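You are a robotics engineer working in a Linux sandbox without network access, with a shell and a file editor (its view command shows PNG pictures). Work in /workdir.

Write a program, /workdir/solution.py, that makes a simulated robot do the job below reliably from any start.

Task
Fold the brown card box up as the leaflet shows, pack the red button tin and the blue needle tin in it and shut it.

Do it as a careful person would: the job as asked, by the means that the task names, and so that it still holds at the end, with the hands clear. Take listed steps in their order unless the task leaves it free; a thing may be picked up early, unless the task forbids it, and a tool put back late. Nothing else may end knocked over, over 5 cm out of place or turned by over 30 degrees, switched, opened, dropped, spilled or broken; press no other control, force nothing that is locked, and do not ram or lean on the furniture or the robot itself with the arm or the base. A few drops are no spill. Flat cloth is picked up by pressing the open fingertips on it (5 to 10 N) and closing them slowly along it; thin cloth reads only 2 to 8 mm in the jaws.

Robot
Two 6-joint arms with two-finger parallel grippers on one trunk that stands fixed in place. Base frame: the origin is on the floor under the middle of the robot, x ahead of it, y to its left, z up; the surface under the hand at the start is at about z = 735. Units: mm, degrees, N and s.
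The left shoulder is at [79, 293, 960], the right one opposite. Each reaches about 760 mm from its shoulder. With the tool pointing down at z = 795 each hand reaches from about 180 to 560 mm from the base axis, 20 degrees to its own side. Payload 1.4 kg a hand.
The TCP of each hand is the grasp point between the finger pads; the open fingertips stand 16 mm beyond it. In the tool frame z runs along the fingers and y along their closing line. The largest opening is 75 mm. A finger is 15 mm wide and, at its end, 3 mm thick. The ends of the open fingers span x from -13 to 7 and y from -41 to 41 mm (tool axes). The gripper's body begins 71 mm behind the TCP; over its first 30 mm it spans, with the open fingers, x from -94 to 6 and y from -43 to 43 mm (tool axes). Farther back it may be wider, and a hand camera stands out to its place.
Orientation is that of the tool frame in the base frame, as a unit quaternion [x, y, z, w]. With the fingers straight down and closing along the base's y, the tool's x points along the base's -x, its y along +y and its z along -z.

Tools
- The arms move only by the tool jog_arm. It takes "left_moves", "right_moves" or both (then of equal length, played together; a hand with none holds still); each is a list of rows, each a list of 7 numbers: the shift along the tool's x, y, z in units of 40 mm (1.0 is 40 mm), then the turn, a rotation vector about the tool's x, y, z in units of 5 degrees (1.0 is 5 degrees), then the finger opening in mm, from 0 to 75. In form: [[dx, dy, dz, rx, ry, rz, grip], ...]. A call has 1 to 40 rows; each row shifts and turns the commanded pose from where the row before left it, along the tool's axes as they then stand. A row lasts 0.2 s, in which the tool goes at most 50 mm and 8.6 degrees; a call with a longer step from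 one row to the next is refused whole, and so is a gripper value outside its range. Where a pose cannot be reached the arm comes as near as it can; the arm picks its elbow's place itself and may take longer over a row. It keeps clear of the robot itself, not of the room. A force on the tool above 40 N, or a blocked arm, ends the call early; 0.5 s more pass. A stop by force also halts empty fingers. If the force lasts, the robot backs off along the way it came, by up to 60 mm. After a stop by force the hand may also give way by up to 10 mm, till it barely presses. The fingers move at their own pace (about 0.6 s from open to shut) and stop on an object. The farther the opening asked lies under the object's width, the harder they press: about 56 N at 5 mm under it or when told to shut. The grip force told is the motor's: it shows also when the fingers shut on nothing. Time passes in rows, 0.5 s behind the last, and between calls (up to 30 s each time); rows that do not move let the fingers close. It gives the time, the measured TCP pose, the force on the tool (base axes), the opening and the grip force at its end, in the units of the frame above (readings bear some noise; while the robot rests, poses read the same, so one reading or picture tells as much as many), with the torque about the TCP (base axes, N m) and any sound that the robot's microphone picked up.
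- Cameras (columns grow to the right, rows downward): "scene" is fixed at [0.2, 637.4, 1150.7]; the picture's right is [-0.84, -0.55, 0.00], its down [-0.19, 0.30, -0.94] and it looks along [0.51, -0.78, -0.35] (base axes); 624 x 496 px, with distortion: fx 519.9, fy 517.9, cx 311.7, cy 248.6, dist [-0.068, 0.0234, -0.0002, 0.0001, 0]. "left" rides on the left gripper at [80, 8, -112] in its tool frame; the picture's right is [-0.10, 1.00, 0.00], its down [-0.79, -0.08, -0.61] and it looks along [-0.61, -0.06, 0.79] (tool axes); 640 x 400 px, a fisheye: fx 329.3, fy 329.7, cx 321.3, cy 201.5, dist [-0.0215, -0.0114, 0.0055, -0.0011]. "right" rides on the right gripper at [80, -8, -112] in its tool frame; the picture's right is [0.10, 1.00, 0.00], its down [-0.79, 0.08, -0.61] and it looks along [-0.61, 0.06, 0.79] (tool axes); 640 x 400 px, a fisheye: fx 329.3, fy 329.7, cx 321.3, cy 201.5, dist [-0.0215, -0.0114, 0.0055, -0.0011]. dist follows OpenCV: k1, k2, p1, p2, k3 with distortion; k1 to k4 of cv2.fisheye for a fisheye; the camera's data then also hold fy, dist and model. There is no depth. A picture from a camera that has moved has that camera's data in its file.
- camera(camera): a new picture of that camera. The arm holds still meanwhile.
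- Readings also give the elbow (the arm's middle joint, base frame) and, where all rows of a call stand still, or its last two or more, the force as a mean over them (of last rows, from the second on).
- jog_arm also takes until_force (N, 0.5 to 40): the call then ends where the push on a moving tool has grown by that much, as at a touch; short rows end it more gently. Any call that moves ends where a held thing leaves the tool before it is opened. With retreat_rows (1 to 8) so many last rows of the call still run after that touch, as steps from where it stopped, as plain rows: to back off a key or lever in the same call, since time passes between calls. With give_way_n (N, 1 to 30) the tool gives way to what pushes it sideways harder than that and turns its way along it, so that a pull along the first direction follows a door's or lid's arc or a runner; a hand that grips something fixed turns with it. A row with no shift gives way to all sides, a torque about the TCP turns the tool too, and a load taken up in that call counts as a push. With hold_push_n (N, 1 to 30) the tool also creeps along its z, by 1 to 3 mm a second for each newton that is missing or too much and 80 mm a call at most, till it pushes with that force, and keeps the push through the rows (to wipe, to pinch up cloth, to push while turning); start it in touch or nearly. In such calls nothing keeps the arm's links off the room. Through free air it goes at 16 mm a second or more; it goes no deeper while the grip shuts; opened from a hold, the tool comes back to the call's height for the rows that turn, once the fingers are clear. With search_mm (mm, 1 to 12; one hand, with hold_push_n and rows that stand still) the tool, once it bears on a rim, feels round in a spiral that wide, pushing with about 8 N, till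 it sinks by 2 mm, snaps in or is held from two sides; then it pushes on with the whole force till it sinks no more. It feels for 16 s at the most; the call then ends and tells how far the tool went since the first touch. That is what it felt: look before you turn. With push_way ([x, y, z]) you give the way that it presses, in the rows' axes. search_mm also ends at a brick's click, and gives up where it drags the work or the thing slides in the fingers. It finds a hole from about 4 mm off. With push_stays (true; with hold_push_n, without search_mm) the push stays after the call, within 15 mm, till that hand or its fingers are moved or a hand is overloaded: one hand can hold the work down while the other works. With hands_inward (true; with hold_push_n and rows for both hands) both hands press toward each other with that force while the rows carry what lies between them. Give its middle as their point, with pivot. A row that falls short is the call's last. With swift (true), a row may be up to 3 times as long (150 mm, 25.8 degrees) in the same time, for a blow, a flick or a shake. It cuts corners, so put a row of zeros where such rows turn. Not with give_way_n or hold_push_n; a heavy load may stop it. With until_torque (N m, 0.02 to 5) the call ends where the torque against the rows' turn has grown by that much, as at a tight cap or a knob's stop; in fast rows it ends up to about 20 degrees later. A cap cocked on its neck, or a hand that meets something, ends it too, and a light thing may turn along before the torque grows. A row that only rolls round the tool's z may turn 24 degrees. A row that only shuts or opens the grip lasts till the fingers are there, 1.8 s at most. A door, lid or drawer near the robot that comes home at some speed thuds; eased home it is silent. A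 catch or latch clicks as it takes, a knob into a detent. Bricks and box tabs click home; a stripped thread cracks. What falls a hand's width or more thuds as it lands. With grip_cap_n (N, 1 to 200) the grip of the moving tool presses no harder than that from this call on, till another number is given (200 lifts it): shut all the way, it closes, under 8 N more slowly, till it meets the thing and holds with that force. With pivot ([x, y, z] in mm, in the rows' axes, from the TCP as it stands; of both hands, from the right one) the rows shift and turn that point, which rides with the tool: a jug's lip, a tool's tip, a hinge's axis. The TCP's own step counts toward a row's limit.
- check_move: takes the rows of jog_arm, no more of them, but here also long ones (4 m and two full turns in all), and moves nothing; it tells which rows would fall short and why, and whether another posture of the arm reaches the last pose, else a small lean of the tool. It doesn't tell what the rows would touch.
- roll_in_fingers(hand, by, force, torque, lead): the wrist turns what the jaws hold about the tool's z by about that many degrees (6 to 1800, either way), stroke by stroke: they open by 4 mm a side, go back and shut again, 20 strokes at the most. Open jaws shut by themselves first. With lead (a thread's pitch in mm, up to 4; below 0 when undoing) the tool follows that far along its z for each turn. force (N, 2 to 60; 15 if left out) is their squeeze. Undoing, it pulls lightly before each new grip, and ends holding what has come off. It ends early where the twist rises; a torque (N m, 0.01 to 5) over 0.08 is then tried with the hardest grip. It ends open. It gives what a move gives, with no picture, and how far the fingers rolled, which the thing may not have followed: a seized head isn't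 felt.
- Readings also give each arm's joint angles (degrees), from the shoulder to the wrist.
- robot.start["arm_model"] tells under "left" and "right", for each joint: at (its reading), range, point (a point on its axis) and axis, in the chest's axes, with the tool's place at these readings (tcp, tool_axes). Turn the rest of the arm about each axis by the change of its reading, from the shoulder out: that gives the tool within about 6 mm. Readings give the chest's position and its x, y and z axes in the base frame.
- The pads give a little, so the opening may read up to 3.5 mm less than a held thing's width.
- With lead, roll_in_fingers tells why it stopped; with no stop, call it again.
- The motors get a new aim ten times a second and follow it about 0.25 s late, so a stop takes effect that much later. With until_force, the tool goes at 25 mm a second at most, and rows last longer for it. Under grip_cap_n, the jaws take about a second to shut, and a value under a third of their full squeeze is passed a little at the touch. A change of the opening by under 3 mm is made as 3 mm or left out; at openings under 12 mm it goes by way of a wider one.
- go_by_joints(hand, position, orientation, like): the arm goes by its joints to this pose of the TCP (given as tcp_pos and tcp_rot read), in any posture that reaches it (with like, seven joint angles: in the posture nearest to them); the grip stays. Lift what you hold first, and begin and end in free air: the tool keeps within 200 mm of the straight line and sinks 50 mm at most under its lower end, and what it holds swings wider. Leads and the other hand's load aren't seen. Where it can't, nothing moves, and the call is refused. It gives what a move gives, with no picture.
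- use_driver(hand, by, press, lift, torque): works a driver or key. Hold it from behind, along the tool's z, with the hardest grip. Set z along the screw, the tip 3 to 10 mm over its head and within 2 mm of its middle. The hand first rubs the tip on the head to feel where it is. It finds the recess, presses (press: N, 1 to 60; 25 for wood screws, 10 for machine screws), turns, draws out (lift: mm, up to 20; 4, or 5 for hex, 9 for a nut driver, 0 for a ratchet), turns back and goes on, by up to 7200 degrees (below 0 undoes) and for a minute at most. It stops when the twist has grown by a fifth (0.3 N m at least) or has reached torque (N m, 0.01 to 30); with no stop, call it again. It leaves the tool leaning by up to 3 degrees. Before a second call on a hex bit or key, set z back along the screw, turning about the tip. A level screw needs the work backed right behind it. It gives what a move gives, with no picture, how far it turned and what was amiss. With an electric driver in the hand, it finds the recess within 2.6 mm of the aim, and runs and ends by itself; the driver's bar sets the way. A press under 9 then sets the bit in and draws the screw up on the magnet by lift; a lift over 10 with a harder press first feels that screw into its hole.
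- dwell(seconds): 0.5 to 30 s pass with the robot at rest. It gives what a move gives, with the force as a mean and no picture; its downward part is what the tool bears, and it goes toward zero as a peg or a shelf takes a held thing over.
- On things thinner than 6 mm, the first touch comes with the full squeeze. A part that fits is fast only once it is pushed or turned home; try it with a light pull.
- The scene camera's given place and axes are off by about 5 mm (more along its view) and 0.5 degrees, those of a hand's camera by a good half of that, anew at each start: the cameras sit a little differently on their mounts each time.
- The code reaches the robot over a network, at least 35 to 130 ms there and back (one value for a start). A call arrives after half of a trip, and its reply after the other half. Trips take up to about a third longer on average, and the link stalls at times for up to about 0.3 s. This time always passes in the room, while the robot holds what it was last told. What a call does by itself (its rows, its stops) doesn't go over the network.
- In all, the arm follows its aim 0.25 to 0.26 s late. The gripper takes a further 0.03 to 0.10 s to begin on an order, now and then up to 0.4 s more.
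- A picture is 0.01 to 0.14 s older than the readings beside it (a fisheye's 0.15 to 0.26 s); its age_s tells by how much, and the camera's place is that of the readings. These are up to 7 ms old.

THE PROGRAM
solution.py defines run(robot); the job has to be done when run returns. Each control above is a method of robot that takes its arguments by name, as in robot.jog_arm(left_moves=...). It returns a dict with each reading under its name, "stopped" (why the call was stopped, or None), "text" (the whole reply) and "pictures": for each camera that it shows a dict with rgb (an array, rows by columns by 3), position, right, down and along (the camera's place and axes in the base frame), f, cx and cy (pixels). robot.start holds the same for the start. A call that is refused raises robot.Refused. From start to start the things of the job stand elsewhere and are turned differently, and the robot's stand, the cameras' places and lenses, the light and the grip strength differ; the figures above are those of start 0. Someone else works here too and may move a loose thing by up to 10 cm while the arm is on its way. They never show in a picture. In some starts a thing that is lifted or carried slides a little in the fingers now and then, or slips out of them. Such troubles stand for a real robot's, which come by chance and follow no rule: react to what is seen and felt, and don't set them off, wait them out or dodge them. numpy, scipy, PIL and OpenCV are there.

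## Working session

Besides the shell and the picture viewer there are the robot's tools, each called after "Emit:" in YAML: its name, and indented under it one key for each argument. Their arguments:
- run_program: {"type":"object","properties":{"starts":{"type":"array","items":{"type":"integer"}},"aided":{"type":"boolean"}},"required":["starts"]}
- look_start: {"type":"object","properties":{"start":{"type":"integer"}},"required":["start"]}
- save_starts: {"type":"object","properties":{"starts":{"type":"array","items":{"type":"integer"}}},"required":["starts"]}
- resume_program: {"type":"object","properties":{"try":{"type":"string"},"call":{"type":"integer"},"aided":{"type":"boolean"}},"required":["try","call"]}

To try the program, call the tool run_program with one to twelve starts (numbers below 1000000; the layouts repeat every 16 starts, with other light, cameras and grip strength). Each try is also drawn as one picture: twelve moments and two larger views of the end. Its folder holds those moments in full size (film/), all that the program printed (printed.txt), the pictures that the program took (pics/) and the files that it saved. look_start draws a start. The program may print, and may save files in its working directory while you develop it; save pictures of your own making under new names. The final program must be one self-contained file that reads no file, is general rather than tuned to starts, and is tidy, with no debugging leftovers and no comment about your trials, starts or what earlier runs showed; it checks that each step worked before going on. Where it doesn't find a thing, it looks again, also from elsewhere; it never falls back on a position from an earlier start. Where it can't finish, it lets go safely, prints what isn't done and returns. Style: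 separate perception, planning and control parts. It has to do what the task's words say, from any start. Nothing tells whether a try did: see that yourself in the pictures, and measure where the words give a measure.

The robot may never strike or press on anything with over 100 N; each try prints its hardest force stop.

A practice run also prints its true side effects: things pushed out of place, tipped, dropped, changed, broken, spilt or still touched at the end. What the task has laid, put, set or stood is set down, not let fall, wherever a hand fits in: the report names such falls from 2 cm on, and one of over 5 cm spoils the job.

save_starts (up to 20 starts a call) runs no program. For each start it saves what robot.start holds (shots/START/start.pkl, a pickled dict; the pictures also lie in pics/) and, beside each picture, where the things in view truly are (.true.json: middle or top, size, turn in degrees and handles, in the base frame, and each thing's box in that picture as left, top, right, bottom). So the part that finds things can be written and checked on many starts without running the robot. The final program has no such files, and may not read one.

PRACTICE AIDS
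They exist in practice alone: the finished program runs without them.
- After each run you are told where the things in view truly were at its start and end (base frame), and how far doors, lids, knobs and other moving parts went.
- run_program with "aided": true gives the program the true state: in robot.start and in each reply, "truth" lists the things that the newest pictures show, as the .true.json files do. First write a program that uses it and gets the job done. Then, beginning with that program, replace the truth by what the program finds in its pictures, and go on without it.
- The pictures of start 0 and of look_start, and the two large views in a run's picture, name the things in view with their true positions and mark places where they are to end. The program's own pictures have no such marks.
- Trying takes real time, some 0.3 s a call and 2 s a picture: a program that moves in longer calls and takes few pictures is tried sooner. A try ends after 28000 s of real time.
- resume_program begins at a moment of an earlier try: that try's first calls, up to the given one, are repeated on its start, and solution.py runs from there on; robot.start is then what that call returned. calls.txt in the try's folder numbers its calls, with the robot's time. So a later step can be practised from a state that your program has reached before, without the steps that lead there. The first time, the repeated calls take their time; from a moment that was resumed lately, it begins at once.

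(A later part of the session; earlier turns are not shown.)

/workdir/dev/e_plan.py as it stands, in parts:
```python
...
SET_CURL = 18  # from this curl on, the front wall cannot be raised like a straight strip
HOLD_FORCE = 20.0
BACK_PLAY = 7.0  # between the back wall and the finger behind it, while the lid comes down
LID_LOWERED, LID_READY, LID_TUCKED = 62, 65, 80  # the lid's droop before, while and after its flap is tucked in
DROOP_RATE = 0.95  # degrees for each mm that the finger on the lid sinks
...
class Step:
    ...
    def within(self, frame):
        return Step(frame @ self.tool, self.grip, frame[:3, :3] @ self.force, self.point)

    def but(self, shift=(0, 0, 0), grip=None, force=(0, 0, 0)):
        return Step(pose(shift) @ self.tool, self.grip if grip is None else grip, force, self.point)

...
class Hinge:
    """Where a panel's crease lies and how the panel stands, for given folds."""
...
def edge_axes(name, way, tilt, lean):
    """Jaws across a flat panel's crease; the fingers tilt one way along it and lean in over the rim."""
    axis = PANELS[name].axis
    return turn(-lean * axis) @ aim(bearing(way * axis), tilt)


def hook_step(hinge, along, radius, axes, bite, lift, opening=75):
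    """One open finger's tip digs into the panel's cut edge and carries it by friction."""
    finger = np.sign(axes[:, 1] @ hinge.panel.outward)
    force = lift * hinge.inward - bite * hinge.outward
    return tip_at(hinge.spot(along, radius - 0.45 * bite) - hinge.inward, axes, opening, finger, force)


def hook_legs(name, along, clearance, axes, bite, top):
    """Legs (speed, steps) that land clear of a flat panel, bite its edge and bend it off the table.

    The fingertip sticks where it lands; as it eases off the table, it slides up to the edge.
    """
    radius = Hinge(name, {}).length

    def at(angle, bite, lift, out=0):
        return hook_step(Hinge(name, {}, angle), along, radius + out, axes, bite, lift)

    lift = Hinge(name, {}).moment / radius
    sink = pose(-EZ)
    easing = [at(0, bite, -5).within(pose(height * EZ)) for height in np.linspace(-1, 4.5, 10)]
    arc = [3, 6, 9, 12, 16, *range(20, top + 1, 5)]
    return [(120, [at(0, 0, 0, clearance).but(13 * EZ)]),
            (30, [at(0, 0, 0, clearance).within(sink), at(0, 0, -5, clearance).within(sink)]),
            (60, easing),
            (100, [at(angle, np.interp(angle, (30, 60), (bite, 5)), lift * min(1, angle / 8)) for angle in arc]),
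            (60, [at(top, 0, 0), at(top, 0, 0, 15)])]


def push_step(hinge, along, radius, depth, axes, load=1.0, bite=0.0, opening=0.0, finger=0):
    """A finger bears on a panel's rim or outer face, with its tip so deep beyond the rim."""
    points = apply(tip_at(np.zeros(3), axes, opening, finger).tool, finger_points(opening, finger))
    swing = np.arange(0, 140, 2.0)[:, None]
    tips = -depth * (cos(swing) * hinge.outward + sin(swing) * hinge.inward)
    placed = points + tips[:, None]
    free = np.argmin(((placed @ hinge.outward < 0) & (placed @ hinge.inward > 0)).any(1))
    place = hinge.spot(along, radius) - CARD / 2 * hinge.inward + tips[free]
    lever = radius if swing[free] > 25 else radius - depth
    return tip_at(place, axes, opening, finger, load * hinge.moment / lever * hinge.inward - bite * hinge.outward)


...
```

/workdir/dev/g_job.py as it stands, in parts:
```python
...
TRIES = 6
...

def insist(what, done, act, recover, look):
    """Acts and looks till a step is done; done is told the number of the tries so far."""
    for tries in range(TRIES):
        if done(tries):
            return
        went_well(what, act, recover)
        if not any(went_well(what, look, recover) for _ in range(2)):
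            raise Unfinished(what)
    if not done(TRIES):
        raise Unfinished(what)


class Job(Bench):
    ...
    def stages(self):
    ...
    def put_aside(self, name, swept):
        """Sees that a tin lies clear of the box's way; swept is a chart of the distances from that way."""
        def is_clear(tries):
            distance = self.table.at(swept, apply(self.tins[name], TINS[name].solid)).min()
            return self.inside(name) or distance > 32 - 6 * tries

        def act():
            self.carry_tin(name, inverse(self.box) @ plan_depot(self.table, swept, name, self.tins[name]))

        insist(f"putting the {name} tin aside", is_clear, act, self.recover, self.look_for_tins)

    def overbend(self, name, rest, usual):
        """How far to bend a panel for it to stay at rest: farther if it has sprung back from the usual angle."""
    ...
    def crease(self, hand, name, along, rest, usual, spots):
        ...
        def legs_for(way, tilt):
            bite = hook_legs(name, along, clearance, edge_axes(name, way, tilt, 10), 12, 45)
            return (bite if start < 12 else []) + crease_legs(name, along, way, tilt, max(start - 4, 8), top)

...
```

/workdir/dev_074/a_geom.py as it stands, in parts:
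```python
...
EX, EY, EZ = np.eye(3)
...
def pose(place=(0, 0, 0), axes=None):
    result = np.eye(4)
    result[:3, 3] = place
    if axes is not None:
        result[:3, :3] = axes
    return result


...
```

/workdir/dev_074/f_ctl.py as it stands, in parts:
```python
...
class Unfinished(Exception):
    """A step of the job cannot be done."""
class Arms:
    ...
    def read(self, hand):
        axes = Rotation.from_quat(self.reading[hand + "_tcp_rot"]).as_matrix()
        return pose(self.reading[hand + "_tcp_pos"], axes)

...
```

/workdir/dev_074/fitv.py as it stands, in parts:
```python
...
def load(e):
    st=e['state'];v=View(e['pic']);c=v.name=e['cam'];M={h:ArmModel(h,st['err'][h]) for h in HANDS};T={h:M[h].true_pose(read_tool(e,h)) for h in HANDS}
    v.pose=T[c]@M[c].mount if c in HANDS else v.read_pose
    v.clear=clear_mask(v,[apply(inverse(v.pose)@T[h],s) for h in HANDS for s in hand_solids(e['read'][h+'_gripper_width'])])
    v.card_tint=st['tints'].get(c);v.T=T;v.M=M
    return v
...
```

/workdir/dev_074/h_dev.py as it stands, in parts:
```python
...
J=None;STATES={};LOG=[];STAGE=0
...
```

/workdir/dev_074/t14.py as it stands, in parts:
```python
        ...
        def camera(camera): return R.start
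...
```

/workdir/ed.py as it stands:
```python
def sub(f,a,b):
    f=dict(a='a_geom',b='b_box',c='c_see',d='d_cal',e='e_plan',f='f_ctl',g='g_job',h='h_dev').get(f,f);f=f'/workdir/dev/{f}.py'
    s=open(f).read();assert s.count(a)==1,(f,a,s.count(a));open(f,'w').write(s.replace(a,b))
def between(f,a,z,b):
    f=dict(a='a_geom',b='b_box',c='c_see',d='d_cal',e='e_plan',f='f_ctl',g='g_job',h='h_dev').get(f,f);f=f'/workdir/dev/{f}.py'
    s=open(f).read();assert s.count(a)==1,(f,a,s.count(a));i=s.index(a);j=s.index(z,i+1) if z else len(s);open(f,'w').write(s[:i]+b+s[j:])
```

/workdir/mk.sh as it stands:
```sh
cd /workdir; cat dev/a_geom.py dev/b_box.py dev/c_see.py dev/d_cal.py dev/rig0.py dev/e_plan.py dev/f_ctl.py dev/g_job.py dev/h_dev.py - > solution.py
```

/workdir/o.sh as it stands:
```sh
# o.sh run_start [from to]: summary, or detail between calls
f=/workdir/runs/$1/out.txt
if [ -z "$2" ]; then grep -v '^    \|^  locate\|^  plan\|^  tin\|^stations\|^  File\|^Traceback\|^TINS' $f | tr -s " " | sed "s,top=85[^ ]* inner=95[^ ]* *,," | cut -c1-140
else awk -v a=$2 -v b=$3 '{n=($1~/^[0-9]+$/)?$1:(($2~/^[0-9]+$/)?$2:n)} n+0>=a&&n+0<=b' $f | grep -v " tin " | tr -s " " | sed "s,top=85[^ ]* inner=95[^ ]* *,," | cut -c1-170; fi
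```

View /workdir/v/t70.png

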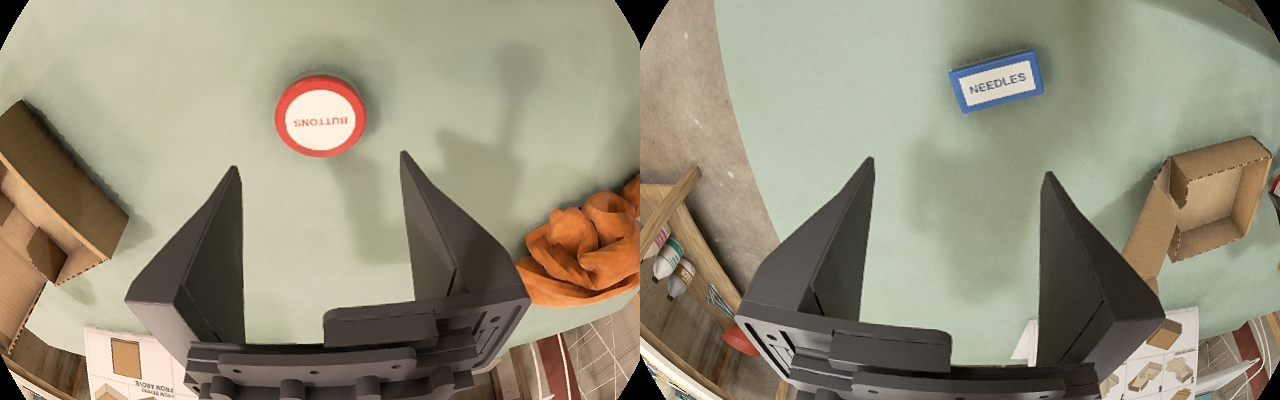

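```bash
cd /workdir; python3 - <<'E'
exec(open('/workdir/ed.py').read())
between('e','def hook_legs(','def push_step','''def hook_legs(name, along, clearance, axes, bite, top):
    """Legs (speed, steps) that land clear of a flat panel, bite its edge and bend it off the table."""
    radius = Hinge(name, {}).length

    def at(angle, bite, lift, out=0):
        return hook_step(Hinge(name, {}, angle), along, radius + out, axes, bite, lift)

    lift = Hinge(name, {}).moment / radius
    sink = pose(-EZ)
    arc = [0, 3, 6, 9, 12, 16, *range(20, top + 1, 5)]
    bites = np.interp(arc, (3, 12, 30, 60), (FIRST_BITE, bite, bite, 5))
    return [(120, [at(0, 0, 0, clearance).but(13 * EZ)]),
            (30, [at(0, 0, 0, clearance).within(sink), at(0, 0, -5, clearance).within(sink)]),
            (60, [at(0, FIRST_BITE, -5).within(sink)]),
            (100, [at(angle, force, lift * min(1, angle / 8)) for angle, force in zip(arc, bites)]),
            (60, [at(top, 0, 0), at(top, 0, 0, 15)])]


''')
sub('e','HOLD_FORCE = 20.0\n','HOLD_FORCE = 20.0\nFIRST_BITE = 12.0  # N; a weaker push does not get a fingertip over the table to the card\'s edge\n')
sub('g','edge_axes(name, way, tilt, 10), 12, 45)','edge_axes(name, way, tilt, 10), FIRST_BITE, 45)')
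E
grep -B3 "^ *269 l" runs/079_start71/out.txt | cut -c1-60; grep "^LOOK 25" runs/079_start71/out.txt
sh mk.sh <<'E'
_run=run
def run(r):
    global RESUME
    if r.start['clock']>900:
        print(r.start['left_gripper_width'],r.start['left_finger_force'],r.start['left_tcp_pos'],r.start['left_force'])
        r.camera(camera='left');r.camera(camera='scene');return
    RESUME='075_start63/255' if abs(r.start['clock']-410)<1.5 else '079_start71/259'
    _run(r)
def main():
    def stop(*a): raise Unfinished('enough')
    J.lock=stop
    stages(6)
E
```

```text
  locate 266 l [-3.2  0.2 -0.9 -0.2] 93/156
  locate 267 r [ 1.3 -1.1 -0.4  0.5] 154/245
     268 r [44.5 -5.4 -2.4] e[ 0.5 -5.4 -2.4] F[ 1 -1 16] <4
     269 l [-185. 39.1 -1. ] e[-0.3 -0.9 1. ] F[-2 -2 6] 
LOOK 259 t402 [432 2 y-54]<436 -12 y-57> q0.74
```

Emit:
resume_program:
  try: "079_start70"
  call: 566
  aided: true

```text
start 70: the program ran to its end; ended at 918 s after 2 calls; force stops 0; side effects: kit buttons is still touched; picture: runs/080_start70/film.png
truly, at the start (base frame, mm): brown card box middle [367.0, 34.0, 736.0], turned -86.0 degrees; red button tin middle [380.0, 276.0, 744.0], turned -96.0 degrees; brown card box inside top [369.0, 34.0, 738.0], turned -86.0 degrees; blue needle tin middle [378.0, -196.0, 744.0], turned -66.0 degrees; brown card box right side middle [375.0, -67.0, 736.0], turned to -0.0 degrees (shut 90.0, open 0.0); brown card box right front ear middle [272.0, -74.0, 736.0], turned to -0.0 degrees (shut 90.0, open 0.0); brown card box front wall middle [266.0, 27.0, 736.0], turned to -0.0 degrees (shut 90.0, open 0.0); brown card box wall top middle [238.0, 25.0, 736.0], turned to -0.0 degrees (shut 90.0, open 0.0); brown card box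 inner wall middle [211.0, 23.0, 736.0], turned to 0.0 degrees (shut 90.0, open 0.0); brown card box right back ear middle [475.0, -59.0, 736.0], turned to 0.0 degrees (shut 90.0, open 0.0); brown card box back wall middle [468.0, 42.0, 736.0], turned to -0.0 degrees (shut 90.0, open 0.0); brown card box left front ear middle [258.0, 127.0, 736.0], turned to -0.0 degrees (shut 90.0, open 0.0); brown card box left side middle [360.0, 135.0, 736.0], turned to -0.0 degrees (shut 90.0, open 0.0); brown card box right lid wing middle [574.0, -42.0, 736.0], turned to 0.0 degrees (shut 90.0, open 0.0); brown card box left back ear middle [460.0, 142.0, 736.0], turned to 0.0 degrees (shut 90.0, open 0.0); brown card box lid middle [564.0, 49.0, 736.0], turned to 0.0 degrees (shut 90.0, open 0.0)
truly, at the end (base frame, mm): brown card box middle [412.0, 51.0, 736.0], turned -159.0 degrees; red button tin middle [384.0, 324.0, 745.0], turned -86.0 degrees; brown card box inside top [413.0, 49.0, 738.0], turned -159.0 degrees; blue needle tin middle [301.0, -271.0, 744.0], turned 111.0 degrees; brown card box front wall middle [384.0, 122.0, 761.0], turned to 89.4 degrees (shut 90.0, open 0.0); brown card box wall top middle [385.0, 119.0, 786.0], turned to 88.4 degrees (shut 90.0, open 0.0); brown card box inner wall middle [387.0, 116.0, 761.0], turned to 90.8 degrees (shut 90.0, open 0.0); brown card box right lid wing middle [399.0, -114.0, 838.0], turned to 89.5 degrees (shut 90.0, open 0.0); brown card box lid flap middle [485.0, -136.0, 896.0], turned to 62.7 degrees (shut 90.0, open 0.0); brown card box left side middle [483.0, 78.0, 761.0], turned to 90.7 degrees (shut 90.0, open 0.0); brown card box lid middle [471.0, -99.0, 823.0], turned to 6.7 degrees (shut 90.0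, open 0.0); brown card box right side middle [341.0, 23.0, 761.0], turned to 90.1 degrees (shut 90.0, open 0.0); brown card box right back ear middle [393.0, -34.0, 761.0], turned to 92.8 degrees (shut 90.0, open 0.0); brown card box left back ear middle [483.0, 3.0, 761.0], turned to 96.9 degrees (shut 90.0, open 0.0); small orange t-shirt middle [551.0, 618.0, 766.0], its own corners (two of the hem, then the upper outer ends) [[519.0, 607.0, 744.0], [545.0, 600.0, 736.0], [609.0, 532.0, 736.0], [524.0, 718.0, 737.0]], the middle of its top edge [595.0, 635.0, 737.0], 21% lying open; brown card box left lid wing middle [531.0, -62.0, 838.0], turned to 96.9 degrees (shut 90.0, open 0.0)
truly, parts that move: brown card box right side turns from 90 (shut) to 0 (open) degrees: -0 at the start, -0 to 159.5 on the way, 90.1 at the end; brown card box right front ear turns from 90 (shut) to 0 (open) degrees: -0 at the start, -74.3 to 149 on the way, 89.6 at the end; brown card box front wall turns from 90 (shut) to 0 (open) degrees: -0 at the start, -0 to 90.6 on the way, 89.4 at the end; brown card box wall top turns from 90 (shut) to 0 (open) degrees: -0 at the start, -1.6 to 91.2 on the way, 88.4 at the end; brown card box inner wall turns from 90 (shut) to 0 (open) degrees: 0 at the start, -1.3 to 110.2 on the way, 90.8 at the end; brown card box right back ear turns from 90 (shut) to 0 (open) degrees: 0 at the start, -74.3 to 158.3 on the way, 92.8 at the end; brown card box back wall turns from 90 (shut) to 0 (open) degrees: -0 at the start, -0.7 to 89.1 on the way, 42.1 at the end; brown card box left front ear turns from 90 (shut) to 0 (open) degrees: -0 at the start, -77.7 to 145.5 on the way, 89.6 at the end
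52.4 21.0 [382.3, 325.4, 757.7] [-1.0, -0.8, 1.5]
```

Emit:
resume_program:
  try: "075_start63"
  call: 255
  aided: true

```text
start 63: the program crashed; ended at 478 s after 49 calls; force stops 0; side effects: kit box is still touched; kit box inner is still touched; picture: runs/081_start63/film.png
truly, at the start (base frame, mm): brown card box middle [436.0, 18.0, 736.0], turned -71.0 degrees; red button tin middle [403.0, 270.0, 744.0], turned -58.0 degrees; brown card box inside top [437.0, 19.0, 738.0], turned -71.0 degrees; blue needle tin middle [393.0, -268.0, 744.0], turned -95.0 degrees; brown card box left front ear middle [306.0, 81.0, 736.0], turned to -0.0 degrees (shut 90.0, open 0.0); brown card box right front ear middle [371.0, -110.0, 736.0], turned to -0.0 degrees (shut 90.0, open 0.0); brown card box inner wall middle [287.0, -32.0, 736.0], turned to 0.0 degrees (shut 90.0, open 0.0); brown card box wall top middle [313.0, -23.0, 736.0], turned to -0.0 degrees (shut 90.0, open 0.0); brown card box front wall middle [340.0, -14.0, 736.0], turned to -0.0 degrees (shut 90.0, open 0.0); brown card box left side middle [403.0, 114.0, 736.0], turned to -0.0 degrees (shut 90.0, open 0.0); brown card box right side middle [468.0, -78.0, 736.0], turned to -0.0 degrees (shut 90.0, open 0.0); brown card box left back ear middle [499.0, 146.0, 736.0], turned to 0.0 degrees (shut 90.0, open 0.0); brown card box back wall middle [532.0, 51.0, 736.0], turned to -0.0 degrees (shut 90.0, open 0.0); brown card box right back ear middle [563.0, -45.0, 736.0], turned to 0.0 degrees (shut 90.0, open 0.0); brown card box left lid wing middle [596.0, 168.0, 736.0], turned to 0.0 degrees (shut 90.0, open 0.0); brown card box lid middle [622.0, 81.0, 736.0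], turned to 0.0 degrees (shut 90.0, open 0.0)
truly, at the end (base frame, mm): brown card box middle [434.0, 1.0, 736.0], turned -145.0 degrees; red button tin middle [414.0, 332.0, 744.0], turned -58.0 degrees; blue needle tin middle [387.0, -306.0, 744.0], turned -95.0 degrees; brown card box left front ear middle [430.0, 88.0, 761.0], turned to 89.7 degrees (shut 90.0, open 0.0); brown card box inner wall middle [401.0, 47.0, 765.0], turned to 48.1 degrees (shut 90.0, open 0.0); brown card box wall top middle [391.0, 62.0, 785.0], turned to 96.7 degrees (shut 90.0, open 0.0); brown card box front wall middle [389.0, 64.0, 761.0], turned to 88.4 degrees (shut 90.0, open 0.0); brown card box right back ear middle [439.0, -93.0, 761.0], turned to 75.9 degrees (shut 90.0, open 0.0); brown card box back wall middle [492.0, -82.0, 736.0], turned to 0.0 degrees (shut 90.0, open 0.0); brown card box left back ear middle [520.0, -35.0, 761.0], turned to 78.2 degrees (shut 90.0, open 0.0); brown card box left side middle [496.0, 45.0, 761.0], turned to 90.0 degrees (shut 90.0, open 0.0); brown card box right side middle [371.0, -43.0, 761.0], turned to 90.0 degrees (shut 90.0, open 0.0); brown card box right front ear middle [353.0, 34.0, 761.0], turned to 89.7 degrees (shut 90.0, open 0.0); brown card box lid middle [547.0, -160.0, 736.0], turned to -0.0 degrees (shut 90.0, open 0.0); brown card box right lid wing middle [475.0, -215.0, 737.0], turned to 0.0 degrees (shut 90.0, open 0.0); brown card box left lid wing middle [623.0, -111.0, 737.0], turned to 0.0 degrees (shut 90.0, open 0.0)
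truly, parts that move: brown card box left front ear turns from 90 (shut) to 0 (open) degrees: -0 at the start, -0 to 89.7 on the way, 89.7 at the end; brown card box right front ear turns from 90 (shut) to 0 (open) degrees: -0 at the start, -0 to 89.7 on the way, 89.7 at the end; brown card box inner wall turns from 90 (shut) to 0 (open) degrees: 0 at the start, 0 to 48.1 on the way, 48.1 at the end; brown card box wall top turns from 90 (shut) to 0 (open) degrees: -0 at the start, -0 to 96.7 on the way, 96.7 at the end; brown card box front wall turns from 90 (shut) to 0 (open) degrees: -0 at the start, -0 to 89.1 on the way, 88.4 at the end; brown card box left side turns from 90 (shut) to 0 (open) degrees: -0 at the start, -0 to 90.2 on the way, 90 at the end; brown card box right side turns from 90 (shut) to 0 (open) degrees: -0 at the start, -0 to 90 on the way, 90 at the end; brown card box left back ear turns from 90 (shut) to 0 (open) degrees: 0 at the start, 0 to 78.3 on the way, 78.2 at the end
Traceback (most recent call last):
  File "solution.py", line 2329, in run
    _run(r)
    ~~~~^^^
  File "solution.py", line 2320, in run
    pickle.dump(LOG,open('log.pkl','wb'));pickle.dump(STATES,open('states.pkl','wb'))
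                                          ~~~~~~~~~~~^^^^^^^^^^^^^^^^^^^^^^^^^^^^^^^^
AttributeError: Can't get local object 'main.<locals>.stop'
```

```bash
cd /workdir; cat runs/080_start70/printed.txt; ls runs/080_start70/pics; sh o.sh 081_start63 255 330 | sed -E 's/ (ls|rs|lbe|rbe|lfe|rfe)=-?[0-9/]+//g' | grep "^ [0-9]* l\|^LOOK" | cut -c1-130
```

```text
52.4 21.0 [382.3, 325.4, 757.7] [-1.0, -0.8, 1.5]
622_left.json
622_left.png
623_scene.json
623_scene.png
 265 l [-184.9 38.8 -0.7] e[-0.2 -1.2 1.3] F[ 1 -1 9] 
 266 l [-175.3 38.2 0. ] e[-0. -1.8 2. ] F[-16 -1 12] 
 267 l [-120.5 45.6 79.8] e[22.2 5.6 2.4] F[-4 -1 0] <433 2 736 y-55 t0>
 268 l [-152.2 39.8 89.8] e[ 1.7 -0.2 -0.9] F[ 4 1 -1] 
LOOK 274 t432 [430 1 y-55]<434 2 y-55> q0.76 front=1/1
 284 l [-186.9 39.3 -0.4] e[-0.7 -0.7 1.6] F[-2 0 13] 
 285 l [-176.3 38.8 0.2] e[-1. -1.2 2.2] F[-12 0 15] <433 2 736 y-55 t0>
 286 l [-133.1 42.8 77.8] e[9.6 2.8 0.4] F[-6 -2 1] <434 1 736 y-55 t0> front=43 inner=11 top=12
 287 l [-152.6 41.6 89.4] e[ 1.3 1.6 -1.3] F[ 3 1 -2] front=16 inner=0 top=0
LOOK 293 t456 [431 -0 y-55]<434 1 y-55> q0.75 front=15/16
 303 l [-72.8 40.6 84.3] e[4.9 0.6 3.9] F[-5 -1 1] front=89 inner=6 top=7
 304 l [-50.4 40.2 21.1] e[-5.9 0.2 -0.1] F[-1 -1 3] inner=48 top=97
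```

```bash
cd /workdir; cat > /tmp/v.py <<'E'
import cv2,json,numpy as np
a=cv2.imread('runs/080_start70/pics/622_left.png');b=cv2.imread('runs/080_start70/pics/623_scene.png');p=json.load(open('runs/080_start70/pics/623_scene.json'))
d=np.array([384,324,750])-p['position'];u=int(p['cx']+p['f']*d@p['right']/(d@p['along']));v=int(p['cy']+p['f']*d@p['down']/(d@p['along']))
cv2.imwrite('v/t70.png',np.hstack([cv2.resize(a[60:260,200:440],None,fx=2,fy=2,interpolation=cv2.INTER_CUBIC),cv2.resize(b[v-40:v+40,u-40:u+40],None,fx=5,fy=5,interpolation=cv2.INTER_CUBIC)]))
E
python3 /tmp/v.py
```

```text
(no output)
```

View /workdir/v/t70.png

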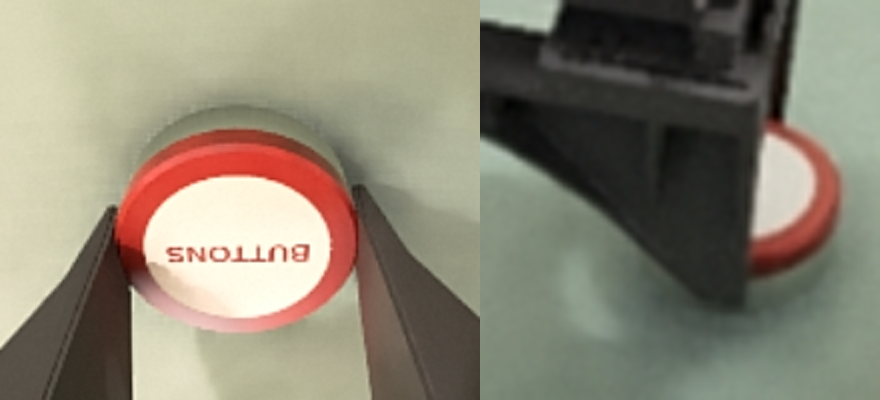

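```bash
cd /workdir; python3 - <<'E'
exec(open('/workdir/ed.py').read())
sub('g','def insist(what, done, act, recover, look):','def insist(what, done, act, recover, look, most=TRIES):')
sub('g','    for tries in range(TRIES):','    for tries in range(most):')
sub('g','    if not done(TRIES):','    if not done(most):')
sub('g','''               act, self.recover, self.look_for_tins)

    def shut''','''               act, self.recover, self.look_for_tins, 2 * TRIES)

    def shut''')
E
sh mk.sh </dev/null; python3 dev/dry.py 3 | tail -2
```

```text
real 40 cpu 41 checks 91
```

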